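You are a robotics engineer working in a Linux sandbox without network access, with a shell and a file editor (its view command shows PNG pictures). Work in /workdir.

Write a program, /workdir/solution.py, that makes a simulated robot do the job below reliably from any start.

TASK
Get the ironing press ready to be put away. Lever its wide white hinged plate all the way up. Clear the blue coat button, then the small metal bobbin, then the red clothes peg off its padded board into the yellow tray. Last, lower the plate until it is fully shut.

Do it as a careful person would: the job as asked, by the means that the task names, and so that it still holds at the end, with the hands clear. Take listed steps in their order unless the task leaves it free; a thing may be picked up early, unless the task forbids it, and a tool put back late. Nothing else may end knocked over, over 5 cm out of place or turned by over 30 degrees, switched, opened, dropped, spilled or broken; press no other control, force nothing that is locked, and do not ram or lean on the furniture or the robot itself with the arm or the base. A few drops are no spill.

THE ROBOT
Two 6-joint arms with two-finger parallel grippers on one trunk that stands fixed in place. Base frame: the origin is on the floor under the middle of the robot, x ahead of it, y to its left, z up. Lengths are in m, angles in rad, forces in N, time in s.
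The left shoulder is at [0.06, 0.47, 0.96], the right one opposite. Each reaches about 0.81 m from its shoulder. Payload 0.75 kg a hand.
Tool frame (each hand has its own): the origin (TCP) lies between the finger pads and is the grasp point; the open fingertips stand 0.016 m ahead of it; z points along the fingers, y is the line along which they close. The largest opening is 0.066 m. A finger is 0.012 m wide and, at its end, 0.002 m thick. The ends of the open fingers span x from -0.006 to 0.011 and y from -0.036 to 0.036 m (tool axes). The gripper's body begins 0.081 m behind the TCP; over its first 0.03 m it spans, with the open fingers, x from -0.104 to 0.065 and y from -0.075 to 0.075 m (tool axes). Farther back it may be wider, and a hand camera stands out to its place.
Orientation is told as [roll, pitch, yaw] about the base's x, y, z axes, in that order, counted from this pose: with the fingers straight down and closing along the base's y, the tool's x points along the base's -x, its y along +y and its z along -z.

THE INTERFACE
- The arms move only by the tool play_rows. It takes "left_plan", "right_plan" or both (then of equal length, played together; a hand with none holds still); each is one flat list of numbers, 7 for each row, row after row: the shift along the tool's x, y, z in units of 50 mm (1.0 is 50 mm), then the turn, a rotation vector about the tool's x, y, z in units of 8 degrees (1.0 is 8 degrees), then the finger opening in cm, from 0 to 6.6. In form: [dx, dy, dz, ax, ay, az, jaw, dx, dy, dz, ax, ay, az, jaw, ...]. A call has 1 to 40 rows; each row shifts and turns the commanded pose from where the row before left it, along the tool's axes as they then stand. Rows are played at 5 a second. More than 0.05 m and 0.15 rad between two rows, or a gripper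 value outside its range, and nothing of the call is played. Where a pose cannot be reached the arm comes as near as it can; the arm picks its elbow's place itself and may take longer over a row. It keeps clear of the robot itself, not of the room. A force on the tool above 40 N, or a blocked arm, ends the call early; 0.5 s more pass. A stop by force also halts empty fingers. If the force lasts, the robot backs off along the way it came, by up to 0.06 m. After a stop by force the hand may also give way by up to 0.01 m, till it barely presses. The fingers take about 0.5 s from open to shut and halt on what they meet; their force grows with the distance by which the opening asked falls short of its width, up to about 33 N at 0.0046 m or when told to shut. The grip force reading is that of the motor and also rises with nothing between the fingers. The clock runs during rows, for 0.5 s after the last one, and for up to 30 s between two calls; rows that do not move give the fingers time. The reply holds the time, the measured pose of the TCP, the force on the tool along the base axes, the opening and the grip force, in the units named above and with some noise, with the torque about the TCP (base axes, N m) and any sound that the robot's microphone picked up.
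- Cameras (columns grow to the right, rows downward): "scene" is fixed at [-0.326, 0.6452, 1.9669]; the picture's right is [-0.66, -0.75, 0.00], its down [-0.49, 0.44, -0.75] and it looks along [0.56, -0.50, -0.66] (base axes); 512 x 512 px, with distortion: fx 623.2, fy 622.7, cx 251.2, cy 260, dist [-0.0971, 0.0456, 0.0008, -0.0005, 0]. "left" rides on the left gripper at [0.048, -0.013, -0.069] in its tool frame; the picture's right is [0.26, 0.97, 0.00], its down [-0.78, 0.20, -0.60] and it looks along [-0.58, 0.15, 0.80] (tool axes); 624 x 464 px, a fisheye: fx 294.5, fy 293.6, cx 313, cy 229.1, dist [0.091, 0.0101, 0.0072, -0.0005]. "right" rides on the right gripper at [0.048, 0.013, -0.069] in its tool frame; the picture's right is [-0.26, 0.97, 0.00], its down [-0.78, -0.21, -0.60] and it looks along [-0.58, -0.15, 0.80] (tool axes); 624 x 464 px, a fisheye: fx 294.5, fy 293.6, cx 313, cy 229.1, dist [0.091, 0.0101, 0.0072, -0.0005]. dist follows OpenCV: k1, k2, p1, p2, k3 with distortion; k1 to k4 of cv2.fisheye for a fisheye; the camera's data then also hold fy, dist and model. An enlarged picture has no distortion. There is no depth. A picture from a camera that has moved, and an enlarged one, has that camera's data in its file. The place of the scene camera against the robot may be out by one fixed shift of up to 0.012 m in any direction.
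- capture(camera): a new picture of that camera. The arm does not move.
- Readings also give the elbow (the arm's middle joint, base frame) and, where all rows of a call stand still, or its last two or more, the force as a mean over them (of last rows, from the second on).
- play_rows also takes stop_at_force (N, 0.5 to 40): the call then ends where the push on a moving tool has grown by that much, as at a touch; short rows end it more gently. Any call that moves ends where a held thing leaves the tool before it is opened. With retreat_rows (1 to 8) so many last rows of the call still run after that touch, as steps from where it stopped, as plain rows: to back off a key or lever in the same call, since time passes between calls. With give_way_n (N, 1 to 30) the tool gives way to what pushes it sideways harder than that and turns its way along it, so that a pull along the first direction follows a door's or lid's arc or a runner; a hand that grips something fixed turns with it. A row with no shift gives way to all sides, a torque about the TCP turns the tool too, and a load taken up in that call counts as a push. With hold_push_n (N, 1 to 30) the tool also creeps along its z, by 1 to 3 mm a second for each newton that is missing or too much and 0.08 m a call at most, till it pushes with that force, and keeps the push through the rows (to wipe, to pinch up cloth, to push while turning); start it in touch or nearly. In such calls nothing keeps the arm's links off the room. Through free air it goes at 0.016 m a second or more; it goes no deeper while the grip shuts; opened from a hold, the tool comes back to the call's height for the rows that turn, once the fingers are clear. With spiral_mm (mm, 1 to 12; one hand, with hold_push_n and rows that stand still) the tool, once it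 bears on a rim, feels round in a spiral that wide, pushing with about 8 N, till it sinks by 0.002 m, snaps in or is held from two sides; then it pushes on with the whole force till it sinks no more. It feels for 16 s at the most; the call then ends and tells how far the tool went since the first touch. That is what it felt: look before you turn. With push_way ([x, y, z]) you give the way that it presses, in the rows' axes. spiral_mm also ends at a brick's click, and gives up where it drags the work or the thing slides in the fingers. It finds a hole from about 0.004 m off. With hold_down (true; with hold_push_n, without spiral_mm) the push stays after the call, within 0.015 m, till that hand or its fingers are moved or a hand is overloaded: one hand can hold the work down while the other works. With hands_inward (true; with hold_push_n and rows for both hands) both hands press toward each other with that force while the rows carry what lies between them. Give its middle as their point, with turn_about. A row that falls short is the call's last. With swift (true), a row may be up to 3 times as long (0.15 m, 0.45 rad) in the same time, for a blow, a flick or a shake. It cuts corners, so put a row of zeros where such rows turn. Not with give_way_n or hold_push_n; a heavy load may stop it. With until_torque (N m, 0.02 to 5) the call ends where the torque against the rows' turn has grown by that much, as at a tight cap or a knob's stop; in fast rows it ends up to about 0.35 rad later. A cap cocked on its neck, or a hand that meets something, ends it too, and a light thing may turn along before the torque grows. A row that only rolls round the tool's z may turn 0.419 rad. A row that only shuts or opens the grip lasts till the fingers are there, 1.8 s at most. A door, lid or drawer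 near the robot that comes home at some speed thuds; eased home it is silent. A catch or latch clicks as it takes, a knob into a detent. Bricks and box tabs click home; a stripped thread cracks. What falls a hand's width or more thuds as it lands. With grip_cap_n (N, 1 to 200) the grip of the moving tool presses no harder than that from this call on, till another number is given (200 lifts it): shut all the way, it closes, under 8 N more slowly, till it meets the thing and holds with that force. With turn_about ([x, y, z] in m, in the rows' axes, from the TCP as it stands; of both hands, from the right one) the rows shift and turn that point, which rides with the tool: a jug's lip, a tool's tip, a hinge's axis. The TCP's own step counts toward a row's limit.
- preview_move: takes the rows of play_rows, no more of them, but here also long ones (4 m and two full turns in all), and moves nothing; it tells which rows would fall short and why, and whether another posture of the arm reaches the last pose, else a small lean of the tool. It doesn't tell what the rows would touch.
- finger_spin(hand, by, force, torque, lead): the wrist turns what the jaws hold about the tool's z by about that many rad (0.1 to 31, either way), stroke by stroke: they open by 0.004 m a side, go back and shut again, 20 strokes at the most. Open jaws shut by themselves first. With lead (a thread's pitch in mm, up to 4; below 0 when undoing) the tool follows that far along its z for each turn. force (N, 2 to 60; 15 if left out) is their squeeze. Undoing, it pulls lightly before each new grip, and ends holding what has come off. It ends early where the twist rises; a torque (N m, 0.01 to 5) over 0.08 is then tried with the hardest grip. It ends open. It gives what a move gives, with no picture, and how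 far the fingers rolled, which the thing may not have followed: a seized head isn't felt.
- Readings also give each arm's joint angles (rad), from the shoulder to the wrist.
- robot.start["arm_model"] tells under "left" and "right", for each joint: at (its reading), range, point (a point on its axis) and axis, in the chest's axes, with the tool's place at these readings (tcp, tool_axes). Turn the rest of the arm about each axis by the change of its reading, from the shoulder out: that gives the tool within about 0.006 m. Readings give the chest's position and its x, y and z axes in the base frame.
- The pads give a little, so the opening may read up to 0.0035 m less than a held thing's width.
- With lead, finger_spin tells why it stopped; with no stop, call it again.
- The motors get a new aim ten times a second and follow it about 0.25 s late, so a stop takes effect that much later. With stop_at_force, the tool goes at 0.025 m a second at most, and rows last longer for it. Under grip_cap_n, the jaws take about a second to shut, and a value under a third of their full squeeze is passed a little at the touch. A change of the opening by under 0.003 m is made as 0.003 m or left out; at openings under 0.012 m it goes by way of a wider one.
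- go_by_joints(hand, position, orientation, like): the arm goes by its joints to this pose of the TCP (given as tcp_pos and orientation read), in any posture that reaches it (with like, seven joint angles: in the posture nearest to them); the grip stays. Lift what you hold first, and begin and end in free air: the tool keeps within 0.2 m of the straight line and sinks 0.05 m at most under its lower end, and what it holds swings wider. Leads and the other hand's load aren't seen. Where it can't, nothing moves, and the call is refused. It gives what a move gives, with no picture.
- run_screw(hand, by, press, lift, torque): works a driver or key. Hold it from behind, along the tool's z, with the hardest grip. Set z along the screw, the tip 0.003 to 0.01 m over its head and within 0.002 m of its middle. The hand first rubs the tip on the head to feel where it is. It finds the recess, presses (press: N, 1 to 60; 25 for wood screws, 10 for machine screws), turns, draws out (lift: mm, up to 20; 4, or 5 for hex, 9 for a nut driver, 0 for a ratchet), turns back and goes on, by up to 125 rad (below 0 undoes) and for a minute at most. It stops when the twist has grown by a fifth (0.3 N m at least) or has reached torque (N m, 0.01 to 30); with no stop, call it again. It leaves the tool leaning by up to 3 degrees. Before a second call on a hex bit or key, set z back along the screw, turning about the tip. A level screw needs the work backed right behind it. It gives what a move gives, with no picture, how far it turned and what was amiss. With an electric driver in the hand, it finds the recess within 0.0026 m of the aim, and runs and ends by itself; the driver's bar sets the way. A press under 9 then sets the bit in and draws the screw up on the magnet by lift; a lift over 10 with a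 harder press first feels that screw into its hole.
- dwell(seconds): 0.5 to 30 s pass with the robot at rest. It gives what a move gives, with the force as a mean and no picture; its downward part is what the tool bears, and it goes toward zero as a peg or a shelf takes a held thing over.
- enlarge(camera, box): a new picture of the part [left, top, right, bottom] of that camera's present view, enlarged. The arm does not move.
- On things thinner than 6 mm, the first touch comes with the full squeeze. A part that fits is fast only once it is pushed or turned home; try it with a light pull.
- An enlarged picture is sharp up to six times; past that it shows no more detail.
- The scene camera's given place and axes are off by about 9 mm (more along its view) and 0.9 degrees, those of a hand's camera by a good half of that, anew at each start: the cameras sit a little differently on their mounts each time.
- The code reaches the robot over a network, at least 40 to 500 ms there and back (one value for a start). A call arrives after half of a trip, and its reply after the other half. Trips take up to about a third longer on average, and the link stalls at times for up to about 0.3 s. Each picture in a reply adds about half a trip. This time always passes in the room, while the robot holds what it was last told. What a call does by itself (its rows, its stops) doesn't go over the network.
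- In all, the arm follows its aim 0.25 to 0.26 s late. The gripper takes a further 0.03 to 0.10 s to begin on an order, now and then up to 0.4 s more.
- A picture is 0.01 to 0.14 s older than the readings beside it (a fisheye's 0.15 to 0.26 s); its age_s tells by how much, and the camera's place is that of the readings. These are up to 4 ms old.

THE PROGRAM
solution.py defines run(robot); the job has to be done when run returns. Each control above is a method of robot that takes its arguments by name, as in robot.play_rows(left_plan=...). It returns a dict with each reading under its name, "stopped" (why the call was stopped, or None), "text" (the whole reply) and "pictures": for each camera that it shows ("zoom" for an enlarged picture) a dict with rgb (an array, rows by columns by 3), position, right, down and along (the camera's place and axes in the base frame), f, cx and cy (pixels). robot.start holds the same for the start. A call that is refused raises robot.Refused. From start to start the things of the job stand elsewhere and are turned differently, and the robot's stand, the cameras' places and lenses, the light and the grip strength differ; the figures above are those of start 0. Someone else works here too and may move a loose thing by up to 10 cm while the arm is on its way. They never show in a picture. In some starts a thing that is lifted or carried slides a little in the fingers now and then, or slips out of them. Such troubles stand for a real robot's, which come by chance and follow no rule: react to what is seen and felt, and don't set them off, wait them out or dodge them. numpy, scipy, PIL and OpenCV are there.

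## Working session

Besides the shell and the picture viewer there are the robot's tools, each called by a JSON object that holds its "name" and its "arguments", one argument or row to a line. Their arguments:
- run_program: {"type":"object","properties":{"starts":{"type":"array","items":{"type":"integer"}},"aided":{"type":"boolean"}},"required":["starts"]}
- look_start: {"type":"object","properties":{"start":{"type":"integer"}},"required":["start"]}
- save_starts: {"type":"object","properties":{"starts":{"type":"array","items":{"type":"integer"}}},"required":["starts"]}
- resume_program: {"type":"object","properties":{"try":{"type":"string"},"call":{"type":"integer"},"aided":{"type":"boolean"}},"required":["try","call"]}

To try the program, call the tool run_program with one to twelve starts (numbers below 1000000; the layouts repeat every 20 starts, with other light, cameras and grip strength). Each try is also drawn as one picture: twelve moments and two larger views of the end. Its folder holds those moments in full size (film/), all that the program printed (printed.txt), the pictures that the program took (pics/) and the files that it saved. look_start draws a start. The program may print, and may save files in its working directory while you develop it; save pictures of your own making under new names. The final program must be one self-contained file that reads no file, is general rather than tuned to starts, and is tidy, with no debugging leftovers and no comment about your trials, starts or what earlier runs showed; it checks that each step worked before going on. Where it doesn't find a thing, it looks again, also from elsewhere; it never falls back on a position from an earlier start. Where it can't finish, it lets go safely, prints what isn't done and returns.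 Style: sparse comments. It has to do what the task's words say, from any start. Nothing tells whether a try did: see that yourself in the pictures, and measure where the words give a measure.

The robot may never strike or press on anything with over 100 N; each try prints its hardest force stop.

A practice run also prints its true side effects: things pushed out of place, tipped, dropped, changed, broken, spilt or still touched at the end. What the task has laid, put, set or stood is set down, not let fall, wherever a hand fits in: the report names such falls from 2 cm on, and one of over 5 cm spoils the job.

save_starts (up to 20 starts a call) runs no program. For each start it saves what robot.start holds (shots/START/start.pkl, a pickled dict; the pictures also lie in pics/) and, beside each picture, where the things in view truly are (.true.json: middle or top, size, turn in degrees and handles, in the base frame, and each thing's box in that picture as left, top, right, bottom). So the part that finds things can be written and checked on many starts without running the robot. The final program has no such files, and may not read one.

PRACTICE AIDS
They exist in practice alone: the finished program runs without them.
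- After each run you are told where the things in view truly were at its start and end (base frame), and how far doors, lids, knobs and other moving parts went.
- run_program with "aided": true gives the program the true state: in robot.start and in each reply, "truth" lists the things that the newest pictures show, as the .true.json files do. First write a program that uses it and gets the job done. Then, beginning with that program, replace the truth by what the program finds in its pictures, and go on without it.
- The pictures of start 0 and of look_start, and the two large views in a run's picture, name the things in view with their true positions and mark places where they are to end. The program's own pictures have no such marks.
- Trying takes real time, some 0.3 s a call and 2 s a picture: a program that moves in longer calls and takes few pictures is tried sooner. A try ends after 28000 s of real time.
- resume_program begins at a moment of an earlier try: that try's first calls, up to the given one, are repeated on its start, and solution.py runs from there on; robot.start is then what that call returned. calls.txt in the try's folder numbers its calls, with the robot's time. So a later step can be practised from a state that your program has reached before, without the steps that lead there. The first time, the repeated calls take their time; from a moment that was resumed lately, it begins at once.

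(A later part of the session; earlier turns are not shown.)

```bash
cd /workdir; cat src/c_things.py src/d_arm.py src/e_scene.py
```

```text
def ramp(value, low, high):
    return np.clip((value - low) / (high - low), 0, 1)


def redness(rgb):
    return np.log((rgb[..., 0] + 8) / (rgb[..., 1] + 8))


def looks_blue(rgb, seen, _):
    """Nearer to violet than the board's cloth, which holds under glare too."""
    tint = np.log((rgb[..., 2] + 8) / (rgb[..., 1] + 8))
    return ramp(tint - max(np.median(tint[seen]), 0), 0.1, 0.22) * ramp(blueness(rgb), 0.2, 0.35)


def looks_red(rgb, *_):
    return ramp(redness(rgb), 0.5, 0.9)


def looks_yellow(rgb, *_):
    return ramp(-blueness(rgb), 0.6, 1.0) * (1 - ramp(redness(rgb), 0.4, 0.6))


def looks_metal(rgb, seen, step):
    """Neither blue, red nor yellow, and unlike the surface around it."""
    rgb = cv2.GaussianBlur(rgb, (0, 0), 0.0007 / step)
    filled = np.where(seen[..., None], rgb, np.median(rgb[seen], 0)).astype(np.uint8)
    around = cv2.medianBlur(filled, int(0.03 / step) * 2 + 1).astype(np.float32)
    unlike = abs(np.log((grey(rgb) + 8) / (grey(around) + 8))) + 2 * abs(blueness(rgb) - blueness(around))
    coloured = cv2.dilate(np.maximum(looks_blue(rgb, seen, step), looks_red(rgb)), np.ones((int(0.004 / step) | 1,) * 2))
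    return ramp(unlike, 0.15, 0.55) * (1 - coloured) * (1 - looks_yellow(rgb))


Kind = namedtuple("Kind", "name size round looks least_score")
BUTTON = Kind("blue coat button", np.array([0.022, 0.022, 0.004]), True, looks_blue, 0.35)
BOBBIN = Kind("metal bobbin", np.array([0.021, 0.021, 0.012]), True, looks_metal, 0.45)
PEG = Kind("red clothes peg", np.array([0.074, 0.014, 0.011]), False, looks_red, 0.25)
TRAY = Kind("yellow tray", np.array([0.130, 0.100, 0.022]), False, looks_yellow, 0.4)
LOOSE = BUTTON, BOBBIN, PEG


class Thing(Frame):
    """A thing's origin is the middle of its foot; x runs along its length."""

    def __init__(self, kind, origin, yaw, score=1.0):
        super().__init__(origin, yaw)
        self.kind, self.score = kind, score

    def distance(self, points):
        local, size = self.to_local(points), self.kind.size
        if self.kind.round:
            local = np.stack([np.hypot(local[..., 0], local[..., 1]), 0 * local[..., 1], local[..., 2]], -1)
        return box_distance(local, size * [-0.5, -0.5, 0], size * [0.5, 0.5, 1])

    def outline(self):
        """Points around the thing's foot and top."""
        size, turns = self.kind.size, np.arange(8) * np.pi / 4
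        ring = rot(np.outer(turns, Z)) @ X if self.kind.round else np.array([[x, y, 0] for x in np.linspace(-1, 1, 7) for y in (-1, 1)])
        return self.to_base(np.vstack([ring * size / 2, ring * size / 2 + size * Z]))


def template(kind, yaw, step):
    """Weights that sum to one on a thing's top view and to minus one on a rim around it."""
    rim = 0.008 + 0.05 * kind.size[0]
    reach = np.arange(int((np.hypot(*kind.size[:2]) / 2 + rim) / step) + 1) * step
    grid = np.stack(np.meshgrid(*[np.r_[-reach[:0:-1], reach]] * 2, [kind.size[2] / 2], indexing="ij"), -1)[:, :, 0]
    away = Thing(kind, np.zeros(3), yaw).distance(grid)
    inside, around = away <= 0, (away > 0) & (away < rim)
    return (inside / inside.sum() - around / around.sum()).astype(np.float32)


def likely_yaws(evidence):
    outlines = cv2.findContours((evidence.T > 0).astype(np.uint8), cv2.RETR_EXTERNAL, cv2.CHAIN_APPROX_SIMPLE)[0]
    outlines = sorted(outlines, key=cv2.contourArea, reverse=True)[:3]
    large = [o for o in outlines if cv2.contourArea(o) > 0.2 * cv2.contourArea(outlines[0])]
    return [cv2.minAreaRect(o)[2] * DEG - turn for o in large for turn in (0, np.pi / 2)]


def locate(view, kind, centre, reach, surface):
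    """Find a thing on the level of centre; surface tells which points of that level count."""
    step = max(0.0005, reach / 200, kind.size[1] / 80)
    across = np.arange(-reach - kind.size[0], reach + kind.size[0], step)
    grid = np.stack(np.meshgrid(across, across, [0], indexing="ij"), -1)[:, :, 0] + centre
    eye, free, layers = view.camera()[0], view.free(), []
    for height in (0.0015, kind.size[2] - 0.0015):
        points = grid + height * Z
        pixels = view.project(points)
        behind = eye + (points - eye) * (eye[2] - centre[2]) / max(eye[2] - centre[2] - height, 1e-3)
        seen = (sample(free, pixels) > 0.99) & surface(behind, eye)
        if not seen.any():
            return None
        layers.append(((kind.looks(sample(view.rgb, pixels), seen, step) - 0.5) * seen).astype(np.float32))
    best, near = None, (abs(grid - centre) <= reach).all(-1)
    for yaw in [0.0] if kind.round else likely_yaws(layers[1]):
        scores = cv2.filter2D(np.min(layers, 0), -1, template(kind, yaw, step), borderType=cv2.BORDER_CONSTANT) * near
        peak = np.unravel_index(scores.argmax(), scores.shape)
        if scores[peak] > (best.score if best else kind.least_score):
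            best = Thing(kind, grid[peak], yaw, scores[peak])
    return best


FRICTION_LAG = np.array([0.005, 0.013, 0.008, 0.003, 0.007, 0.005])
SOFTNESS = 1 / np.array([150, 125, 300, 70, 110, np.inf])
BIAS_SPREAD = np.r_[[0.02, 0.012, 0.012], [0.8 * DEG] * 3, np.array([1.2, 0.8, 0.8, 2.2, 2.2, 2.2]) * DEG]
BIAS_DRIFT = np.r_[[0.002] * 3, [0.6 * DEG] * 3, np.zeros(6)]
VIEW_SLACK = np.r_[[0.0005] * 3, [0.15 * DEG] * 3]


def difference(goal, pose):
    return np.r_[goal[0] - pose[0], rotvec(goal[1] @ pose[1].T)]


def nudged(pose, twist):
    return pose[0] + twist[:3], rot(twist[3:]) @ pose[1]


def shifted(pose, shift):
    return pose[0] + shift, pose[1]


class Joints:
    """Kinematics of one arm."""

    def __init__(self, start, hand):
        model = start["arm_model"][hand]
        chest, axes = np.array(start["chest position"]), np.array(start["chest axes"])
        self.used = np.ptp(model["range"], axis=1) > 0.1
        self.zero, self.range = np.array(model["at"])[self.used], np.array(model["range"])[self.used]
        self.points = np.array(model["point"])[self.used] @ axes + chest
        self.axes = unit(np.array(model["axis"])[self.used] @ axes)
        self.tool = np.array(model["tcp"]) @ axes + chest, (np.array(model["tool_axes"]) @ axes).T
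        self.reach = np.linalg.norm(self.points[[2, 4]] - self.points[[1, 2]], axis=1).sum()

    def chain(self, angles):
        """The tool's pose, and a point on each joint's axis with its direction."""
        turn, shift, points, axes = np.eye(3), np.zeros(3), [], []
        for point, axis, own in zip(self.points, self.axes, rot(self.axes * (angles - self.zero)[:, None])):
            points.append(turn @ point + shift)
            axes.append(turn @ axis)
            shift, turn = shift + turn @ (point - own @ point), turn @ own
        return (turn @ self.tool[0] + shift, turn @ self.tool[1]), np.array(points), np.array(axes)

    def forward(self, angles):
        """The tool's pose and Jacobian."""
        pose, points, axes = self.chain(angles)
        return pose, np.vstack([np.cross(axes, pose[0] - points).T, axes.T])

    def solve(self, pose, angles):
        """Joint angles for a pose, and by how much they miss it."""
        weight = np.r_[1, 1, 1, 0.2, 0.2, 0.2]
        for _ in range(40):
            reached, jacobian = self.forward(angles)
            miss, jacobian = difference(pose, reached) * weight, jacobian * weight[:, None]
            if np.linalg.norm(miss) < 3e-5:
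                break
            step = jacobian.T @ np.linalg.solve(jacobian @ jacobian.T + 1e-4 * np.eye(6), miss)
            angles = np.clip(angles + step * min(1, 0.3 / abs(step).max()), *self.range.T)
        return angles, np.linalg.norm(miss)


class Arm:
    """One arm. Poses are true ones unless they are called read.

    The two differ by a bias (a shift, a turn of the tool, an offset of each joint), kept in a Kalman filter.
    """

    def __init__(self, robot, hand):
        self.robot, self.hand, self.joints = robot, hand, Joints(robot.start, hand)
        self.side = 1 if hand == "left" else -1
        self.mount, self.bias, self.doubt = np.zeros(6), np.zeros(12), np.diag(BIAS_SPREAD ** 2)
        self.lag = np.array([-FRICTION_LAG, FRICTION_LAG])
        self.jaw = OPEN
        self.take(robot.start)
        self.aim, self.learnt_at = self.read, self.angles

    def take(self, reply):
        self.read, self.width = read_pose(reply, self.hand), reply[self.hand + "_width"]
        self.force = np.array(reply[self.hand + "_contact_force"])
        self.angles = self.joints.solve(self.read, np.array(reply[self.hand + "_joint angles"])[self.joints.used])[0]

    def effect(self, angles):
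        """The matrix that makes the tool's error out of the bias."""
        pose, jacobian = self.joints.forward(angles)
        return np.hstack([np.eye(6), np.vstack([jacobian[:3], pose[1].T @ jacobian[3:]])])

    @property
    def error(self):
        return self.effect(self.angles) @ self.bias

    @property
    def pose(self):
        return true_pose(self.read, self.error)

    @property
    def empty(self):
        return self.width < 0.0015

    def as_read(self, pose, near=None):
        angles = self.angles if near is None else near
        for _ in range(2):
            error = self.effect(angles) @ self.bias
            read = pose[0] - error[:3], pose[1] @ rot(-error[3:])
            angles = self.joints.solve(read, angles)[0]
        return read, angles

    def error_modes(self, slack):
        """Independent modes of the tool's unknown error here, and what each tells of the bias."""
        self.doubt += np.diag(BIAS_DRIFT ** 2) * min(np.linalg.norm(self.angles - self.learnt_at), 1.0)
        self.learnt_at, effect = self.angles, self.effect(self.angles)
        modes = np.linalg.cholesky(effect @ self.doubt @ effect.T + np.diag(slack ** 2))
        return modes, np.linalg.solve(modes, effect @ self.doubt).T

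    def calibrate(self, view, press):
        """Learn from the board's outline in a view taken here."""
        modes, gain = self.error_modes(VIEW_SLACK)
        fit = fit_error(view, press, self.error, modes)
        if fit:
            self.bias += gain @ fit[0]
            self.doubt -= gain @ (np.eye(6) - fit[1]) @ gain.T
        return fit is not None

    def feel(self, way, distance, spread):
        """Learn from a touch that the tool lies this much farther along a direction."""
        modes, gain = self.error_modes(VIEW_SLACK * 0.1)
        seen = way @ modes[:3]
        gain = gain @ seen / np.sqrt(seen @ seen + spread ** 2)
        self.bias += gain * distance / np.sqrt(seen @ seen + spread ** 2)
        self.doubt -= np.outer(gain, gain)

    def view(self, picture=None):
        picture = picture or self.robot.capture(camera=self.hand)["pictures"][self.hand]
        return View(picture, self.read, self.width, self.mount, self.error)

    def play(self, aims, step=0.03, rest=1, **limits):
        """Send the aim through these read poses; tell whether it got to the end."""
        rows, last = [], self.aim
        for aim in aims:
            twist = difference(aim, last)
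            count = int(max(np.linalg.norm(twist[:3]) / step, np.linalg.norm(twist[3:]) / (3.5 * step))) + 1
            for _ in range(count):
                rows.append((np.r_[twist[:3] @ last[1] / 0.05, twist[3:] @ last[1] / (8 * DEG)] / count,
                             nudged(last, twist / count)))
                last = rows[-1][1]
        rows += [(np.zeros(6), last)] * rest
        for first in range(0, len(rows), 40):
            batch = rows[first:first + 40]
            plan = [float(value) for row, _ in batch for value in (*row, 100 * self.jaw)]
            reply = self.robot.play_rows(**{self.hand + "_plan": plan}, **limits)
            self.take(reply)
            self.aim = batch[-1][1]
            if reply["stopped"] or "out of reach" in reply["text"]:
                self.aim = self.read
                return False
        return True

    def lead(self):
        """How far each joint's aim lies beyond the joint."""
        return np.clip(self.joints.solve(self.aim, self.angles)[0] - self.angles, -0.03, 0.03)

    def go(self, *poses, step=0.03, within=None, touch=False):
        """Move through poses, leading each joint by what its friction holds back."""
        for attempt in range(4):
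            aims, angles, lead = [], self.angles, self.lead()
            back, forth = (np.minimum(self.lag[0], lead), np.maximum(self.lag[1], lead)) if attempt else self.lag
            for pose in poses:
                before, (goal, angles) = angles, self.as_read(pose, angles)
                lead = np.where(abs(angles - before) > 0.0015, np.where(angles > before, forth, back), lead)
                aims.append(nudged(goal, self.joints.forward(angles)[1] @ lead))
            if not self.play(aims, step):
                return False
            if not touch:
                lead = self.lead()
                ways = [lead < self.lag.mean(0), lead > self.lag.mean(0)] & (abs(self.angles - before) > 0.004)
                self.lag += 0.5 * ways * (lead - self.lag)
            if within is None or np.linalg.norm(self.read[0] - goal[0]) < within:
                break
            poses = poses[-1:]
        return True

    def push(self, poses, forces):
        """Move through close poses while the tool exerts these forces."""
        turn = self.as_read(poses[-1])[1] - self.angles
        friction = self.lag.mean(0) + np.clip(turn / 0.01, -1, 1) * np.diff(self.lag, axis=0)[0] / 2
        angles, aims = self.angles, []
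        for pose, force in zip(poses, forces):
            read, angles = self.as_read(pose, angles)
            jacobian = self.joints.forward(angles)[1]
            aims.append(nudged(read, jacobian @ (friction + SOFTNESS * (force @ jacobian[:3]))))
        return self.play(aims, rest=0)

    def lowest_tip(self):
        tcp, axes = self.pose
        tips = [[x, y * self.width / 2, TIP_Z] for x in (TIP_NEAR, TIP_FAR) for y in (-1, 1)]
        return (tcp + tips @ axes.T)[:, 2].min()

    def touch_down(self, pose, level, tolerance):
        """Lower the fingertips onto the level that they should meet at this pose; tell whether they did.

        The aim sinks on the way the arm yields, so that the tips press straight down and drag nothing.
        """
        above = shifted(pose, 0.007 * Z)
        if not self.go(above, step=0.015, within=0.002) or np.linalg.norm(self.pose[0] - above[0]) > 0.009:
            return False
        jacobian = self.joints.forward(self.angles)[1]
        sink = jacobian @ (SOFTNESS * jacobian[2])
        via = [pose]
        for depth in (0.008, 0.014, 0.020):
            if not self.go(*via, nudged(pose, -depth * sink / sink[2]), step=0.005, touch=True):
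                return False
            print('      touch', depth, (self.pose[0] - pose[0]) * 1000, 'tip %.1f' % (1000 * (self.lowest_tip() - level)), self.force)  #dbg
            if self.pose[0][2] - pose[0][2] + depth > 0.005:
                return self.lowest_tip() - level < tolerance
            via = []
        return False

    def set_jaw(self, opening, **limits):
        self.jaw = opening
        for _ in range(4):
            before = self.width
            self.play([], rest=3, **limits)
            if abs(self.width - before) < 0.001 or abs(self.width - opening) < 0.001:
                break

    def heading_to(self, point):
        return np.arctan2(*(point - self.joints.points[1])[1::-1])

    def to_wrist(self, pose):
        """From the shoulder to the wrist."""
        hand = np.linalg.norm(self.joints.tool[0] - self.joints.points[4])
        return pose[0] - hand * pose[1][:, 2] - self.joints.points[1]


BOARD, IN_TRAY, TABLE = "on the board", "in the tray", "on the table"
LEVELS = {BOARD: 0.0, IN_TRAY: TABLE_Z + 0.004, TABLE: TABLE_Z}
TRAY_WALL = 0.004

Stance = namedtuple("Stance", "point heading lean")


def block(low, high, step):
    """Points that fill a box."""
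    grid = np.meshgrid(*[np.linspace(a, b, int((b - a) / step) + 2) for a, b in zip(low, high)])
    return np.stack(grid, -1).reshape(-1, 3)


HAND_BODY = np.vstack([block([-0.025, -0.075, -0.115], [0.025, 0.075, -0.081], 0.025),
                       block([-0.112, -0.023, -0.14], [-0.04, 0.023, -0.094], 0.025),
                       block([0.04, -0.025, -0.10], [0.065, 0.025, -0.081], 0.025),
                       block([0.04, -0.02, -0.08], [0.052, 0.02, -0.068], 0.025),
                       block([-0.04, -0.04, -0.25], [0.04, 0.04, -0.115], 0.04)])


def finger_points(opening):
    finger = np.vstack([line(FINGER_HULL[a], FINGER_HULL[b], 14) for a, b in ((0, 5), (1, 3), (2, 4), (1, 6))])
    return np.vstack([(finger + Y * opening / 2) * [1, side, 1] for side in (-1, 1)])


def bite(lean):
    """In the tool frame: the point of a surface whose thing the leaning fingertips pinch best."""
    ahead = 0.005 * max(1 - lean / (45 * DEG), 0)
    return np.array([TIP_NEAR - ahead * np.cos(lean), 0, TIP_Z + ahead * np.sin(lean)])


def standing(stance):
    axes = leaning(stance.heading, stance.lean)
    return stance.point - axes @ bite(stance.lean), axes


class Scene:
    """What is known of the press, the tray and the loose things."""

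    def __init__(self, press):
        self.press, self.tray, self.things = press, None, {}

    def level(self, place):
        return self.press.origin[2] + LEVELS[place]

    def place_at(self, point):
        return min(LEVELS, key=lambda place: abs(self.level(place) - point[2]))

    def surface(self, place, margin=0.0):
        def shows(points, eye):
            local = self.press.to_local(points)
            if place == BOARD:
                inside = (abs(local[..., :2]) < [BOARD_X - 0.004 + margin, BOARD_Y - 0.004 + margin]).all(-1)
                return inside & ~hidden_by_plate(self.press, eye, points)
            beyond = (abs(self.tray.to_local(points)[..., :2]) - TRAY.size[:2] / 2).max(-1) if self.tray else 1.0
            if place == IN_TRAY:
                return beyond < margin
            return (local[..., 0] < -BOARD_X + margin) & (beyond > 0.005)
        return shows

    def search(self, view, kind, place):
        if place == IN_TRAY:
            centre, reach = self.tray.origin, 0.09
        else:
            centre, reach = self.press.to_base([0 if place == BOARD else -0.25, 0.05, 0]), 0.35
        return locate(view, kind, np.r_[centre[:2], self.level(place)], reach, self.surface(place))

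    def search_near(self, view, thing, reach):
        return locate(view, thing.kind, thing.origin, reach, self.surface(self.place_at(thing.origin), 0.008))

    def search_tray(self, view):
        """Update the pose of the tray and of what lies in it, if the view shows enough of it."""
        centre = self.press.to_base([-0.25, 0.1, TABLE_Z])
        tray = locate(view, TRAY, centre, 0.35, lambda points, eye: True)
        tray = tray and locate(view, TRAY, tray.origin, 0.03, lambda points, eye: True)
        if tray is None:
            return False
        rim = tray.to_base(block(TRAY.size * [-0.5, -0.5, 1], TRAY.size * [0.5, 0.5, 1], 0.01))
        seen = np.mean(sample(view.free(), view.project(rim)) > 0.99)
        print('      tray', self.press.to_local(tray.origin) * 1000, '%.1f deg score %.2f seen %.2f' % (tray.yaw / DEG, tray.score, seen))  #dbg
        if seen < 0.65:
            return False
        if self.tray:
            turn = (tray.yaw - self.tray.yaw + np.pi / 2) % np.pi - np.pi / 2
            tray = Thing(TRAY, tray.origin, self.tray.yaw + turn)
            for name, thing in self.things.items():
                if self.place_at(thing.origin) == IN_TRAY:
                    self.things[name] = Thing(thing.kind, tray.to_base(self.tray.to_local(thing.origin)), thing.yaw + turn)
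        self.tray = tray
        return True

    def room(self, points, floor=None, skip=None):
        """How far these points stay from everything but one surface and one thing."""
        local, plate = self.press.to_local(points), self.press.to_plate(points, self.press.angle)
        gaps = [box_distance(plate, PLATE_LOW, PLATE_HIGH),
                box_distance(plate, BAR - [0.01, BAR_HALF + 0.01, 0.01], BAR + [0.05, BAR_HALF + 0.01, 0.01]),
                box_distance(local, [BOARD_X, -BOARD_Y, TABLE_Z], HINGE + [0.05, BOARD_Y, 0.03])]
        if floor != BOARD:
            gaps.append(box_distance(local, [-BOARD_X, -BOARD_Y, TABLE_Z], [BOARD_X, BOARD_Y, 0]))
        if floor is None:
            gaps.append(local[..., 2] - TABLE_Z)
        in_tray = self.tray.to_local(points)
        from_wall = abs((abs(in_tray[..., :2]) - TRAY.size[:2] / 2).max(-1) + TRAY_WALL / 2) - TRAY_WALL / 2
        gaps.append(np.maximum(from_wall, in_tray[..., 2] - TRAY.size[2]))
        gaps += [thing.distance(points) for name, thing in self.things.items() if name != skip]
        return np.min(gaps)

    def headroom(self, pose):
        body = self.press.to_plate(pose[0] + HAND_BODY @ pose[1].T, self.press.angle)
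        return box_distance(body, np.r_[BAR[0] - 0.01, PLATE_LOW[1:]], PLATE_HIGH).min()

    def best_stance(self, arm, kind, place, opening, choices, load=None):
        """Of (stance, cost) choices, the one that suits the arm and leaves the most room; None if none will do."""
        fingers, ranked = finger_points(opening), []
        for stance, cost in choices:
            tcp, axes = standing(stance)
            body = self.room(tcp + HAND_BODY @ axes.T, None, kind.name)
            tips = self.room(tcp + fingers @ axes.T, place, kind.name)
            held = 1.0 if load is None else self.room(tcp + load @ axes.T, place, kind.name)
            if body > 0.003 and min(tips, held) > -0.003:
                lack = np.maximum([0.03 - body, 0.014 - body, 0.006 - tips, 0.014 - held], 0)
                ranked.append((cost + lack @ [30, 150, 400, 300], stance))
        best = (np.inf, None)
        for cost, stance in sorted(ranked, key=lambda choice: choice[0]):
            if cost >= best[0]:
                break
            cost += self.strain(arm, standing(stance))
            if cost < best[0]:
                best = cost, stance
        self.cost = best[0]  #dbg
        return best[1]

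    def strain(self, arm, pose):
        """The cost of the arm's posture: high near a joint's end, a straight elbow or wrist, or the plate."""
        if np.linalg.norm(arm.to_wrist(pose)) > arm.joints.reach:
            return np.inf
        angles, miss = arm.joints.solve(pose, np.array([-arm.heading_to(pose[0]), 0.4, 1.5, 0, 1.0, 0]))
        spare = np.min(abs(angles[:, None] - arm.joints.range))
        forearm = self.room(line(*arm.joints.chain(angles)[1][[2, 4]], 6))
        elbow, wrist = angles[2], angles[4]
        if miss > 0.0005 or spare < 0.06 or elbow < 0.4 or wrist < 0.15 or forearm < 0.055:
            return np.inf
        return 10 * (max(0.9 - elbow, 0) + max(0.45 - wrist, 0) + max(0.2 - spare, 0)) + 0.5 * abs(angles[3])
```

```bash
cd /workdir; cat src/f_job.py src/g_clear.py src/z_run.py
```

```text
GRIP_ASIDE, GRIP_DEPTH = -0.065, 0.004
BAR_WIDTH_AT_TCP, FINGER_TAPER = 0.0155, 0.21
ELBOW_STEP, SLACK = 0.0025, np.array([0.02, 0.015, 0.02, 0.12, 0.12, 0.12])
SWINGS = np.linspace(-0.2, 1.2, 15)


def stand_back(arm, height=1.2):
    y, lean = (0.2, 30) if arm.side > 0 else (-0.25, 35)
    arm.jaw = OPEN
    arm.go((np.array([0.25, y, height]), leaning(-arm.side * 35 * DEG, lean * DEG)))


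class Lever:
    """Moves the plate by its bar with one arm, while the other arm's camera watches."""

    def __init__(self, arm, watcher, press):
        self.arm, self.watcher, self.press = arm, watcher, press
        self.push, self.swing, self.tipped = 12.0, 0.0, 0.0

    def look(self, expected, calibrate=True):
        view, self.press.angle = self.watcher.view(), expected
        if calibrate and expected > 30 * DEG:
            self.watcher.calibrate(view, self.press)
        angle = plate_angle([view], self.press, expected - 9 * DEG, expected + 9 * DEG)
        self.tipped = tipping(view, self.press)
        print('   look: expected %.1f seen %s true %s tipped %.2f score %.2f' % (expected / DEG, angle and round(angle / DEG, 1), self.arm.robot.truth.get('ironing press plate', {}).get('now'), self.tipped / DEG, plate_angle.score.max()))  #dbg
        self.press.angle = expected if angle is None else angle
        return angle is not None

    def handle_pose(self, angle, swing, depth=GRIP_DEPTH):
        """The tool on the bar. As swing grows, the wrist comes round towards the shoulder."""
        turn = rot(Y * (42 - 47 * swing) * DEG) @ rot(Z * (37 * swing - 10) * DEG)
        axes = self.press.axes @ turn @ np.array([-Y, -Z, X]).T
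        return self.press.from_plate(BAR + GRIP_ASIDE * Y, angle) + depth * axes[:, 2], axes

    def stretch(self, angle, swing):
        return np.linalg.norm(self.arm.to_wrist(self.handle_pose(angle, swing)))

    def swing_for(self, angle, stretch):
        return np.interp(-stretch, [-self.stretch(angle, swing) for swing in SWINGS], SWINGS)

    def bar_depth(self):
        """The fingers taper, so their opening tells how deep the bar lies between them."""
        return (BAR_WIDTH_AT_TCP - self.arm.width) / FINGER_TAPER

    def held_bar(self):
        tcp, axes = self.arm.pose
        return tcp - np.clip(self.bar_depth(), -0.01, 0.025) * axes[:, 2]

    def report(self, tag):  #dbg
        print(tag, 'held %.1f true %s' % (self.press.angle_at(self.held_bar()) / DEG, self.arm.robot.truth.get('ironing press plate', {}).get('now')), 'F', np.round(self.arm.force).astype(int), 'w', self.arm.width, '%.2f' % self.arm.angles[2], 'bz', self.arm.robot.truth.get('coat button', {}).get('centre', [0] * 3)[2])  #dbg

    def take_handle(self, stretch):
        """Grip the bar; tell whether that worked."""
        arm, angle = self.arm, self.press.angle
        self.swing = self.swing_for(angle, stretch)
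        axes = self.handle_pose(angle, self.swing)[1]
        clear = -0.009 * (axes[:, 1] @ self.press.axes @ rot(Y * angle) @ X) * axes[:, 1]
        arm.jaw, depth = 0.056, GRIP_DEPTH
        arm.go(shifted(self.handle_pose(angle, self.swing, -0.075), clear))
        if 10 * DEG < angle < 40 * DEG:
            arm.calibrate(arm.view(), self.press)
        for _ in range(5):
            if not arm.go(shifted(self.handle_pose(angle, self.swing, depth), clear), step=0.015, within=0.005):
                return False
            arm.set_jaw(0.0, grip_cap_n=15)
            self.report('grip %.2f' % self.swing)  #dbg
            if 0.008 < arm.width < 0.02 and abs(self.bar_depth() - GRIP_DEPTH) < 0.007:
                break
            depth += 0.012 if arm.width < 0.008 else -0.012 if arm.width > 0.02 else GRIP_DEPTH - self.bar_depth()
            arm.set_jaw(0.045)
        else:
            return False
        arm.set_jaw(0.0, grip_cap_n=26)
        self.look(angle)
        print('   shift', (self.press.from_plate(BAR, self.press.angle) - self.held_bar()) * 1000)  #dbg
        for way in self.press.axes.T[[0, 2]]:
            arm.feel(way, way @ (self.press.from_plate(BAR, self.press.angle) - self.held_bar()), 0.001)
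        return True

    def lift(self):
        """Lift with the elbow bending all the way, so that its friction takes from the force reading.

        The last degrees go in small, watched steps: at its stop the plate stalls or begins to tip the press.
        Tell whether it got there.
        """
        arm, angle, swing = self.arm, self.press.angle, self.swing
        push, aside, seen, arrived = 0.0, 0.0, None, False
        for _ in range(30):
            goal = angle + np.clip(PLATE_TRAVEL + 0.4 * DEG - (seen or angle), 0.8 * DEG, 3 * DEG) if push else angle
            stretch = self.stretch(angle, swing) - ELBOW_STEP * (0.4 if seen and goal - angle < DEG else 1)
            further = self.swing_for(goal, stretch)
            if further > 1.0 and angle < PLATE_TRAVEL - 4 * DEG:
                break
            offset = np.clip(difference(arm.pose, self.handle_pose(angle, swing)), -SLACK, SLACK)
            rows = line([angle, swing, push], [goal, min(further, 1.1), push or self.push], 6)[1:]
            done = arm.push([nudged(self.handle_pose(a, s), offset) for a, s, _ in rows],
                            [p * self.press.tangent(a) + aside * self.press.axes[:, 1] for a, _, p in rows])
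            before, angle = angle, self.press.angle_at(self.held_bar())
            self.report('goal %.1f push %.1f sw %.2f' % (goal / DEG, rows[-1, 2], further))  #dbg
            if angle > PLATE_TRAVEL - 12 * DEG:
                was, seen = seen, self.look(seen or angle, seen is None) and self.press.angle
                stalled = self.tipped > 0.25 * DEG or (was and seen and push > self.push + 0.8 and seen - was < 0.25 * DEG)
                arrived = seen > PLATE_TRAVEL + (-1.5 if stalled else 1.7 if done else -0.3) * DEG
            if arrived or not done or arm.width < 0.006 or angle > PLATE_TRAVEL + 4 * DEG or (seen and self.tipped > DEG):
                break
            if angle - before > 2 * DEG:
                self.push = push
            push = min(rows[-1, 2] + 1.5 * (goal - angle) / DEG, 32.0)
            swing = min(self.swing_for(angle, stretch), 1.1)
            aside = np.clip(aside + 0.4 * (arm.force @ self.press.axes[:, 1] - 20), 0, 8)
        arm.push([arm.pose], [0.3 * self.push * self.press.tangent(angle)])
        self.report('relaxed')  #dbg
        self.press.angle = min(seen or angle, PLATE_TRAVEL)
        return arrived

    def leave_handle(self, way):
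        """Let go with the finger that could move the plate back the farther from the bar."""
        arm = self.arm
        arm.set_jaw(max(arm.jaw, 0.024))
        tcp, axes = arm.pose
        arm.jaw = 0.05
        beside = tcp - way * 0.011 * axes[:, 1] - 0.01 * axes[:, 2]
        arm.go((beside, axes), step=0.005)
        arm.go((beside - 0.065 * axes[:, 2], axes), step=0.015)
        self.report('left')  #dbg
        stand_back(arm)

    def work(self, stretch, stroke, way):
        """Take the bar, make a stroke and let go, come what may; tell whether the stroke got to its end."""
        gripped = False
        try:
            gripped = self.take_handle(stretch)
            return gripped and stroke()
        finally:
            self.leave_handle(way if gripped else 0)

    def open(self):
        for attempt in range(6):
            arrived = self.work(min(0.546, self.stretch(PLATE_TRAVEL, 1.0) + 0.06), self.lift, 1)
            top = self.press.angle
            enough = top - 1 * DEG if arrived else PLATE_TRAVEL + (1.5 if attempt < 3 else -0.5) * DEG
            if self.look(top) and self.press.angle > enough:
                self.press.angle = min(self.press.angle, PLATE_TRAVEL)
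                return
        raise Trouble("the plate would not go all the way up")

    def lower(self):
        """Lower the plate and press it onto the board; tell whether it came to rest there."""
        arm, start, done = self.arm, self.press.angle, True
        parts = np.linspace(0, 1, int(start / DEG) + 8)[1:]
        for some in np.array_split(parts, len(parts) // 24 + 1):
            poses = [self.handle_pose(start + part * (3 * DEG - start), self.swing + part * (0.25 - self.swing)) for part in some]
            done = done and arm.play([arm.as_read(pose)[0] for pose in poses])
            self.report('down')  #dbg
        angle, push, rests = self.press.angle_at(self.held_bar()), 2.0, False
        for _ in range(16 if done else 0):
            offset = np.clip(difference(arm.pose, self.handle_pose(angle, 0.25)), -SLACK, SLACK)
            angles = np.linspace(angle, angle - 1 * DEG, 5)[1:]
            done = arm.push([nudged(self.handle_pose(a, 0.25), offset) for a in angles],
                            [-push * self.press.tangent(a) for a in angles])
            before, angle = angle, self.press.angle_at(self.held_bar())
            self.report('press %d' % push)  #dbg
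            stalled = before - angle < 0.25 * DEG
            rests = not done or (stalled and push >= (max(self.push - 11, 5.0) if angle < 1.5 * DEG else 16.0))
            if rests:
                break
            push += 3.0 if stalled else 0.0
        arm.push([arm.pose], [-2 * self.press.tangent(angle)])
        self.report('relaxed')  #dbg
        self.press.angle = max(angle, 0.0)
        return rests

    def shut(self):
        for _ in range(3):
            rests = self.work(max(0.51, self.stretch(self.press.angle, SWINGS[-1]) + 0.005), self.lower, -1)
            felt = self.press.angle
            self.look(felt)
            if rests and (felt + self.press.angle) / 2 < 1.5 * DEG:
                return
        raise Trouble("the plate would not shut fully")


CARRY_HEIGHT = 0.028
LEANS = np.arange(0, 53, 4) * DEG
# Hand, place in the press's frame, heading and lean.
VIEWPOINTS = (("left", (-0.26, 0.22, 0.16), -35, 10), ("left", (-0.20, 0.10, 0.14), -20, 15),
              ("left", (-0.22, 0.28, 0.14), -55, 10), ("left", (-0.34, 0.28, 0.16), -45, 0),
              ("right", (-0.24, -0.15, 0.16), 35, 10))


def is_sure(thing):
    return thing.score > thing.kind.least_score + 0.18


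def gape(kind):
    return kind.size[1] + (0.022 if kind.round else 0.032)


class Clearer:
    """Moves loose things from the open press into the tray."""

    def __init__(self, arms, press):
        self.arms, self.press, self.scene = {arm.hand: arm for arm in arms}, press, Scene(press)
        self.stowed = set()

    def make_way(self, arm):
        for other in self.arms.values():
            if other is not arm and other.side * other.pose[0][1] < 0.33:
                other.go((np.array([0.28, other.side * 0.4, 1.16]), leaning(-other.side * 20 * DEG, 10 * DEG)))

    def look(self, arm):
        view = arm.view()
        arm.calibrate(view, self.press)
        return view

    def views(self):
        """Pictures of the board and the tray, each from another place."""
        for hand, place, heading, lean in VIEWPOINTS:
            arm = self.arms[hand]
            self.make_way(arm)
            arm.jaw = OPEN
            arm.go((self.press.to_base(place), leaning(self.press.yaw + heading * DEG, lean * DEG)))
            view = self.look(arm)
            print('   view', place, fit_error.n)  #dbg
            self.scene.search_tray(view)
            if self.scene.tray:
                yield view
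        if not self.scene.tray:
            raise Trouble("the tray was not found")

    def find(self, kind):
        """Look where the thing should be, then elsewhere; note on the way where the others lie."""
        scene, strays, found = self.scene, [], None
        for view in self.views():
            known = scene.things.get(kind.name)
            for other in LOOSE:
                thing = scene.search(view, other, IN_TRAY if other.name in self.stowed else BOARD)
                thing = thing and scene.search_near(view, thing, 0.01)
                self.tell(other, thing)  #dbg
                if thing:
                    scene.things[other.name] = thing
            if scene.things.get(kind.name) is not known:
                return scene.things[kind.name]
            for thing in filter(None, [scene.search(view, kind, place) for place in LEVELS]):
                self.tell(kind, thing)  #dbg
                if is_sure(thing) or any(s.distance(thing.origin) < 0.005 for s in strays):
                    found = max(found or thing, thing, key=lambda t: t.score)
                strays.append(thing)
            if found and kind.name not in self.stowed:
                break
        return found

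    def tell(self, kind, thing):  #dbg
        truth = self.arms['left'].robot.truth; name = {BUTTON.name: 'coat button', BOBBIN.name: 'empty bobbin', PEG.name: 'clothes peg'}[kind.name]  #dbg
        true = (np.array(truth[name]['centre']) - truth['ironing press plate']['pivot'] + HINGE) * 1000 if name in truth else []  #dbg
        print('     ', kind.name, thing and self.press.to_local(thing.origin) * 1000, thing and '%.2f %s yaw %.0f' % (thing.score, self.scene.place_at(thing.origin), thing.yaw / DEG), 'true', true)  #dbg

    def pick_stance(self, arm, thing):
        ahead = arm.heading_to(thing.origin)
        if thing.kind.round:
            headings = [(ahead + turn, 0.0) for turn in np.arange(-90, 91, 15) * DEG]
        else:
            headings = [(thing.yaw + end + skew * DEG, 0.15 * abs(skew)) for end in (0, np.pi) for skew in range(-30, 31, 10)]
        choices = [(Stance(thing.origin, heading, lean), cost + 2 * abs(lean - 12 * DEG) + 1 - np.cos(heading - ahead))
                   for heading, cost in headings for lean in LEANS]
        return self.scene.best_stance(arm, thing.kind, self.scene.place_at(thing.origin), gape(thing.kind), choices)

    def set_down_stance(self, arm, kind, held, place):
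        """Round things go to the tray's far corners, which leaves the near side to the long one."""
        if place == IN_TRAY:
            spots = [[x, y, 0] for x in (-0.034, -0.025, -0.012, 0, 0.012, 0.025, 0.034) for y in (-0.019, -0.011, 0, 0.011, 0.019)]
            away = spots @ self.scene.tray.axes.T @ self.press.axes[:, 0]
            costs = 3 - 50 * np.abs(spots)[:, 0] - 70 * away if kind.round else 0 * away
            spots = self.scene.tray.to_base(spots)
        else:
            spots = self.press.to_base([[x, y, 0] for x in (-0.10, -0.06) for y in (-0.04, 0, 0.04, 0.08, 0.12)])
            costs = np.zeros(len(spots))
        spots[:, 2] = self.scene.level(place)
        ahead = arm.heading_to(spots.mean(0))
        choices = [(Stance(spot, ahead + turn, lean), cost + 80 * kind.size[0] * abs(lean - held.lean) + (1 - np.cos(turn)) / 2)
                   for spot, cost in zip(spots, costs) for turn in np.arange(-75, 76, 15) * DEG for lean in LEANS[::2]
                   if abs(lean - held.lean) < 33 * DEG]
        load = Thing(kind, np.zeros(3), 0.0).outline() @ leaning(0, held.lean) + bite(held.lean)
        return self.scene.best_stance(arm, kind, place, kind.size[1] + 0.004, choices, load)

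    def raised(self, pose, height):
        """The pose with its tips this high above the board, drawn back where the plate is in the way."""
        above = shifted(pose, Z * (height - self.press.to_local(pose[0] + pose[1] @ [TIP_NEAR, 0, TIP_Z])[2]))
        lack = max(min(self.scene.headroom(pose), 0.025) - self.scene.headroom(above), 0)
        return shifted(above, -self.press.axes[:, 0] * lack / np.sin(self.press.angle))

    def before_plate(self, pose):
        """The pose drawn back to the board's front edge, where the hand can turn freely."""
        return shifted(pose, -self.press.axes[:, 0] * max(self.press.to_local(pose[0])[0] + BOARD_X - 0.02, 0))

    def clear_above(self, arm):
        above = self.raised(arm.pose, CARRY_HEIGHT)
        return above if above[0][2] > arm.pose[0][2] else arm.pose

    def pick(self, arm, thing, stance, least_width):
        """Come down around the thing, centre on it and pinch it; return the stance, or None if that failed."""
        kind, scene, place, level = thing.kind, self.scene, self.scene.place_at(thing.origin), thing.origin[2]
        self.make_way(arm)
        arm.jaw = gape(kind)
        above = self.raised(standing(stance), CARRY_HEIGHT)
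        if not arm.go(shifted(self.before_plate(above), 0.03 * Z), above,
                      self.raised(standing(stance), LEVELS[place] + CARRY_HEIGHT), within=0.004):
            return None
        hover, hover_angles = self.look(arm), arm.angles
        print('   hover', fit_error.n, np.round(arm.angles, 2).tolist())  #dbg
        skew, miss = stance.heading - thing.yaw, np.zeros(3)
        thing = scene.search_near(hover, thing, 0.02)
        self.tell(kind, thing)  #dbg
        for leeway in (1, 1, 1.5, 2):
            if thing is None:
                return None
            turn = 0.0 if kind.round else (thing.yaw + skew - stance.heading + np.pi / 2) % np.pi - np.pi / 2
            stance = Stance(thing.origin, stance.heading + turn * (abs(turn) > 4 * DEG), stance.lean)
            if abs(turn) > 25 * DEG or not arm.touch_down(shifted(standing(stance), -miss), level, 0.009):
                return None
            arm.feel(Z, level - arm.lowest_tip(), 0.0005)
            hover.error = arm.effect(hover_angles) @ arm.bias
            close, thing = (scene.search_near(view, thing, 0.02) for view in (arm.view(), hover))
            self.tell(kind, close)  #dbg
            if close and (is_sure(close) or thing is None or np.linalg.norm(close.origin - thing.origin) < 0.006):
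                thing = close
            self.tell(kind, thing)  #dbg
            if thing:
                tcp, axes = arm.pose
                landed = np.r_[(tcp + axes @ bite(stance.lean))[:2], level]
                along, across, _ = (thing.origin - landed) @ rot(Z * stance.heading)
                print('   landed: along %.1f across %.1f' % (along * 1000, across * 1000), 'miss', (landed - stance.point) * 1000)  #dbg
                if abs(along) < leeway * (0.0022 if kind.round else 0.004) and abs(across) < leeway * 0.003:
                    arm.set_jaw(0.0, grip_cap_n=18)
                    print('   width', arm.width)  #dbg
                    return stance if least_width < arm.width < kind.size[1] + 0.008 else None
                miss += 0.5 * (landed - stance.point)
        return None

    def carry(self, arm, stance):
        """Bring the held thing over a stance, keeping low."""
        start, hover = self.clear_above(arm), self.raised(standing(stance), CARRY_HEIGHT)
        return arm.go(start, self.before_plate(start), self.before_plate(hover), hover, step=0.02)

    def tray_stayed(self, arm, tray):
        """Look for the tray with a full hand, which stays level; tell whether it is where it was."""
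        tcp, axes = arm.pose
        for back, rise in ((0, 0), (0.04, 0.02), (0.10, 0.06)):
            if back:
                arm.go((tcp + back * unit(axes[:, 0] * [1, 1, 0]) + rise * Z, axes), step=0.02)
            if self.scene.search_tray(self.look(arm)):
                break
        now = self.scene.tray
        return np.linalg.norm(now.origin - tray.origin) < 0.006 and abs(np.sin(now.yaw - tray.yaw)) < 0.1

    def over_tray(self, arm, thing):
        """Whether the floor around the held thing is yellow."""
        view = arm.view()
        ring = thing.origin + 0.017 * rot(np.outer(np.arange(0, 2 * np.pi, 0.1), Z)) @ X
        sight = ring + np.linspace(0, 0.2, 6)[:, None, None] * (view.camera()[0] - ring)
        bare = np.min([other.distance(sight) for other in (thing, *self.scene.things.values())], (0, 1)) > 0.003
        pixels = view.project(ring)
        yellow = looks_yellow(sample(view.rgb, pixels))[bare & (sample(view.free(), pixels) > 0.99)]
        print('   yellow %.2f of %d' % (yellow.sum() / max(len(yellow), 1), len(yellow)))  #dbg
        return yellow.sum() >= 0.4 * len(yellow)

    def deliver(self, arm, kind, held):
        """Set the held thing down in the tray, or else on the board; tell whether it went into the tray."""
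        scene = self.scene
        scene.things.pop(kind.name, None)
        arm.go(shifted(arm.pose, 0.006 * Z), self.raised(standing(held), CARRY_HEIGHT), step=0.012)
        for attempt in range(8):
            if arm.empty:
                print('   LOST IT')  #dbg
                return False
            place, stance = IN_TRAY, attempt < 6 and self.set_down_stance(arm, kind, held, IN_TRAY)
            if not stance:
                place, stance = BOARD, self.set_down_stance(arm, kind, held, BOARD)
            if not stance:
                place, stance = scene.place_at(held.point), held
            print('   set down', place, self.press.to_local(stance.point) * 1000, scene.tray.to_local(stance.point)[:2] * 1000, '%.0f %.0f %.1f' % (stance.heading / DEG, stance.lean / DEG, scene.cost), arm.width)  #dbg
            if not self.carry(arm, stance) or (place == IN_TRAY and not self.tray_stayed(arm, scene.tray)) or arm.empty:
                continue
            pose = standing(stance)
            if not arm.go(self.raised(pose, CARRY_HEIGHT), self.raised(pose, LEVELS[place] + CARRY_HEIGHT), step=0.02):
                continue
            landed = arm.touch_down(pose, stance.point[2], 0.005 + 0.002 * attempt)
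            print('   down', landed, arm.width, np.round(arm.angles, 2).tolist())  #dbg
            if landed and not arm.empty and (place != IN_TRAY or self.over_tray(arm, Thing(kind, stance.point, stance.heading))):
                self.release(arm, kind)
                scene.things[kind.name] = Thing(kind, stance.point, stance.heading)
                return place == IN_TRAY
        return False

    def release(self, arm, kind):
        arm.set_jaw(max(arm.width, kind.size[1]) + 0.007)
        arm.go(shifted(arm.pose, 0.008 * Z), step=0.008)

    def move(self, arm, thing, stance, least_width):
        """Pick a thing and deliver it; tell whether that worked. What is still held after a failure is put back."""
        held = None
        try:
            held = self.pick(arm, thing, stance, least_width)
            return held and self.deliver(arm, thing.kind, held)
        finally:
            if held and arm.jaw == 0.0 and not arm.empty:
                self.carry(arm, held)
                arm.touch_down(standing(held), held.point[2], np.inf)
            if arm.jaw == 0.0:
                self.release(arm, thing.kind)
            above = self.clear_above(arm)
            arm.go(above, shifted(self.before_plate(above), 0.02 * Z), step=0.02)

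    def stow(self, kind):
        """Bring one thing into the tray, and see that it lies there."""
        for attempt in range(9):
            thing = self.find(kind)
            if thing is None and kind.name not in self.stowed:
                raise Trouble("the %s was not found" % kind.name)
            if thing is None or self.scene.place_at(thing.origin) == IN_TRAY:
                self.stowed.add(kind.name)
                return
            self.stowed.discard(kind.name)
            for arm in self.arms.values():
                stance = self.pick_stance(arm, thing)
                if stance:
                    break
            else:
                raise Trouble("the %s lies out of reach" % kind.name)
            print(kind.name, arm.hand, '%.0f %.0f %.1f' % (stance.heading / DEG, stance.lean / DEG, self.scene.cost))  #dbg
            if self.move(arm, thing, stance, (0.7 if attempt < 3 else 0.3) * kind.size[1]):
                self.stowed.add(kind.name)
        raise Trouble("the %s could not be moved" % kind.name)

    def confirm(self):
        """Before the plate comes down, see that the earlier things still lie in the tray."""
        for kind in LOOSE[:-1]:
            self.stow(kind)


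def survey(robot, arms):
    """Find the press and how far it is open, and calibrate both arms on it."""
    firsts = [arm.view(robot.start["pictures"][arm.hand]) for arm in arms]
    for height in (1.2, 1.26, 1.15):
        views = []
        for arm, first in zip(arms, firsts):
            stand_back(arm, height)
            views.append(arm.view())
            arm.mount = views[-1].mount = fit_mount([first, views[-1]])
        press = search_press(views)
        if press is None:
            continue
        press = fit_press(views, press)
        press.angle = plate_angle(views, press, -3 * DEG, PLATE_TRAVEL + 5 * DEG)
        print('press', press.origin * 1000, '%.1f' % (press.yaw / DEG), press.angle and '%.1f' % (press.angle / DEG), arms[0].mount[:3] * 1000)  #dbg
        if press.angle is not None:
            for arm, view in zip(arms, views):
                arm.calibrate(view, press)
            return press
    raise Trouble("the press was not found")


def run(robot):
    arms = left, right = Arm(robot, "left"), Arm(robot, "right")
    to_do = ["raise the plate"] + ["put the %s into the tray" % kind.name for kind in LOOSE] + ["shut the plate"]
    try:
        press = survey(robot, arms)
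        lever, clearer = Lever(right, left, press), Clearer(arms, press)
        lever.open()
        to_do.pop(0)
        for kind in LOOSE:
            clearer.stow(kind)
            to_do.pop(0)
        clearer.confirm()
        for arm in arms:
            stand_back(arm)
        lever.shut()
        print("Done: the button, the bobbin and the peg are in the tray, and the press is shut.")
    except (Trouble, robot.Refused) as trouble:
        print("Stopped because %s. Not done: %s." % (trouble, "; ".join(to_do)))
```

```bash
cd /workdir; grep -n "\.tool()" src/*.py; grep -n "on_level\|BAR_RADIUS\|\bTIP\b" src/*.py; grep -ln "\.tool()\|on_level\|BAR_RADIUS\|\bTIP\b" dev/*.py; cat dev/ed.py; cat dev/wrap.py; cat dev/smoke.py; cat dev/t40.py; awk 'length>120 && !/#dbg$/ {print FILENAME": "FNR": "$0}' src/*.py
```

```text
src/a_geom.py:16:TIP = np.array([(TIP_NEAR + TIP_FAR) / 2, 0.0, TIP_Z])
src/a_geom.py:29:BAR_RADIUS, BAR_HALF = 0.009, 0.10
src/b_view.py:46:    def on_level(self, pixels, height):
dev/ba.py
dev/sol.py
dev/t43.py
def edit(p,pairs):
    p='/workdir/src/'+p; s=open(p).read()
    for a,b in pairs:
        assert s.count(a)==1,(p,a,s.count(a))
        s=s.replace(a,b)
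    open(p,'w').write(s)
def between(p,a,b,new):
    p='/workdir/src/'+p; s=open(p).read(); i=s.index(a); j=s.index(b,i) if b else len(s)
    open(p,'w').write(s[:i]+new+s[j:])


import pickle, time
np.set_printoptions(precision=1, suppress=True, linewidth=220)
class Log:
    def __init__(s, robot):
        s.r = robot; s.start = robot.start; s.Refused = robot.Refused; s.n = 0; s.truth = {}; s.save('start', {}, robot.start)
    def save(s, name, kw, rep):
        s.truth.update({t['name']: t for t in rep.get('truth', [])}); s.last = rep
        pickle.dump((name, kw, rep), open('rec%03d.pkl' % s.n, 'wb')); s.n += 1
    def __getattr__(s, name):
        def call(**kw):
            rep = getattr(s.r, name)(**kw); s.save(name, kw, rep)
            if rep.get('stopped') or 'out of reach' in rep['text']: print('  [%d] STOP'%(s.n-1), rep.get('stopped') or 'reach')
            return rep
        return call
import builtins, sys
_p = builtins.print
_f = open("log.txt", "w")
def print(*a, **k): _p(*a, **k, file=_f, flush=True)
if 'run' in globals():
    _run = run
    def run(robot): _run(Log(robot))
"""smoke.py RUN [FILE]: feed a run's recorded replies to the present source (skipping ahead on a mismatch) to catch crashes."""
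import sys, glob, pickle, os
run=sys.argv[1]; recs=[pickle.load(open(f,'rb')) for f in sorted(glob.glob('/workdir/runs/%s/rec*.pkl'%run))]
src=open(sys.argv[2]).read() if len(sys.argv)>2 else ''.join(open(f).read() for f in sorted(glob.glob('/workdir/src/*.py')))
lines=[]; g={'print':lambda *a,**k:lines.append(' '.join(map(str,a))),'__name__':'m'}; exec(compile(src,'src','exec'),g)
class End(Exception): pass
class R:
    Refused=type('Refused',(Exception,),{})
    def __init__(s): s.start=recs[0][2]; s.n=0; s.calls=0; s.truth={t['name']:t for t in s.start.get('truth',[])}
    def __getattr__(s,name):
        def call(**kw):
            s.calls+=1
            if s.calls>600: raise End
            for m in range(s.n+1,min(s.n+4,len(recs))):
                n,k,r=recs[m]
                if n==name and k.get('camera')==kw.get('camera') and ('left_plan' in k)==('left_plan' in kw): s.n=m; break
            else:
                r=next(r for n,k,r in recs[s.n::-1] if n==name and k.get('camera')==kw.get('camera'))
            s.truth.update({t['name']:t for t in r.get('truth',[])}); return r
        return call
r=R()
try: g['run'](r)
except End: pass
print('reached',r.n,'of',len(recs),'calls',r.calls,'|',lines[-1][:150])
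from data import *
import sol, sys
from multiprocessing import Pool
import io, contextlib
def f(run):
    o=io.StringIO()
    with contextlib.redirect_stdout(o):
        V=load(run); ks=[k for k in V if isinstance(k,int)][:2]; views=[V[k] for k in ks]
        for v in views: v.mount=fit_mount([V[v.hand],v])
        t=time.time(); p=search_press(views); print(run,ks,p and p.origin*1000,'%.1f'%(time.time()-t))
    return o.getvalue()
runs=sys.argv[1:]
with Pool(4) as P:
    for s in P.map(f,runs): print(s,end='')
src/c_press.py: 11:     grid = np.stack(np.meshgrid(np.arange(0.0, 1.0, step), np.arange(-0.9, 0.9, step), [0.0], indexing="ij"), -1)[:, :, 0]
src/c_press.py: 70:     pixels, across, good = find_edges(view, press.to_base(points), normals @ press.axes.T, reach, leaves_board, free=free)
src/c_press.py: 101:     agrees = good & (abs(((expected - pixels) * across).sum(1)) < 1.5) & (inside > np.median(inside[:SIDE_POINTS[0]]) - 0.1)
src/c_press.py: 145:     level, tipped = (misfit(view, press.to_base((points - foot) @ rot(Y * turn).T + foot), front, None) for turn in (0, DEG))
src/c_press.py: 175:                 + (1 - from_below) * (np.tanh(hood - gap) + np.tanh(2 * (hood - below)) / 2 + np.tanh(2 * (strip - gap)) / 4))
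src/c_things.py: 29:     coloured = cv2.dilate(np.maximum(looks_blue(rgb, seen, step), looks_red(rgb)), np.ones((int(0.004 / step) | 1,) * 2))
src/c_things.py: 57:         ring = rot(np.outer(turns, Z)) @ X if self.kind.round else np.array([[x, y, 0] for x in np.linspace(-1, 1, 7) for y in (-1, 1)])
src/e_scene.py: 88:                     self.things[name] = Thing(thing.kind, tray.to_base(self.tray.to_local(thing.origin)), thing.yaw + turn)
src/f_job.py: 103:                 stalled = self.tipped > 0.25 * DEG or (was and seen and push > self.push + 0.8 and seen - was < 0.25 * DEG)
src/f_job.py: 105:             if arrived or not done or arm.width < 0.006 or angle > PLATE_TRAVEL + 4 * DEG or (seen and self.tipped > DEG):
src/f_job.py: 153:             poses = [self.handle_pose(start + part * (3 * DEG - start), self.swing + part * (0.25 - self.swing)) for part in some]
src/g_clear.py: 81:             headings = [(thing.yaw + end + skew * DEG, 0.15 * abs(skew)) for end in (0, np.pi) for skew in range(-30, 31, 10)]
src/g_clear.py: 89:             spots = [[x, y, 0] for x in (-0.034, -0.025, -0.012, 0, 0.012, 0.025, 0.034) for y in (-0.019, -0.011, 0, 0.011, 0.019)]
src/g_clear.py: 98:         choices = [(Stance(spot, ahead + turn, lean), cost + 80 * kind.size[0] * abs(lean - held.lean) + (1 - np.cos(turn)) / 2)
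src/g_clear.py: 207:             if landed and not arm.empty and (place != IN_TRAY or self.over_tray(arm, Thing(kind, stance.point, stance.heading))):
```

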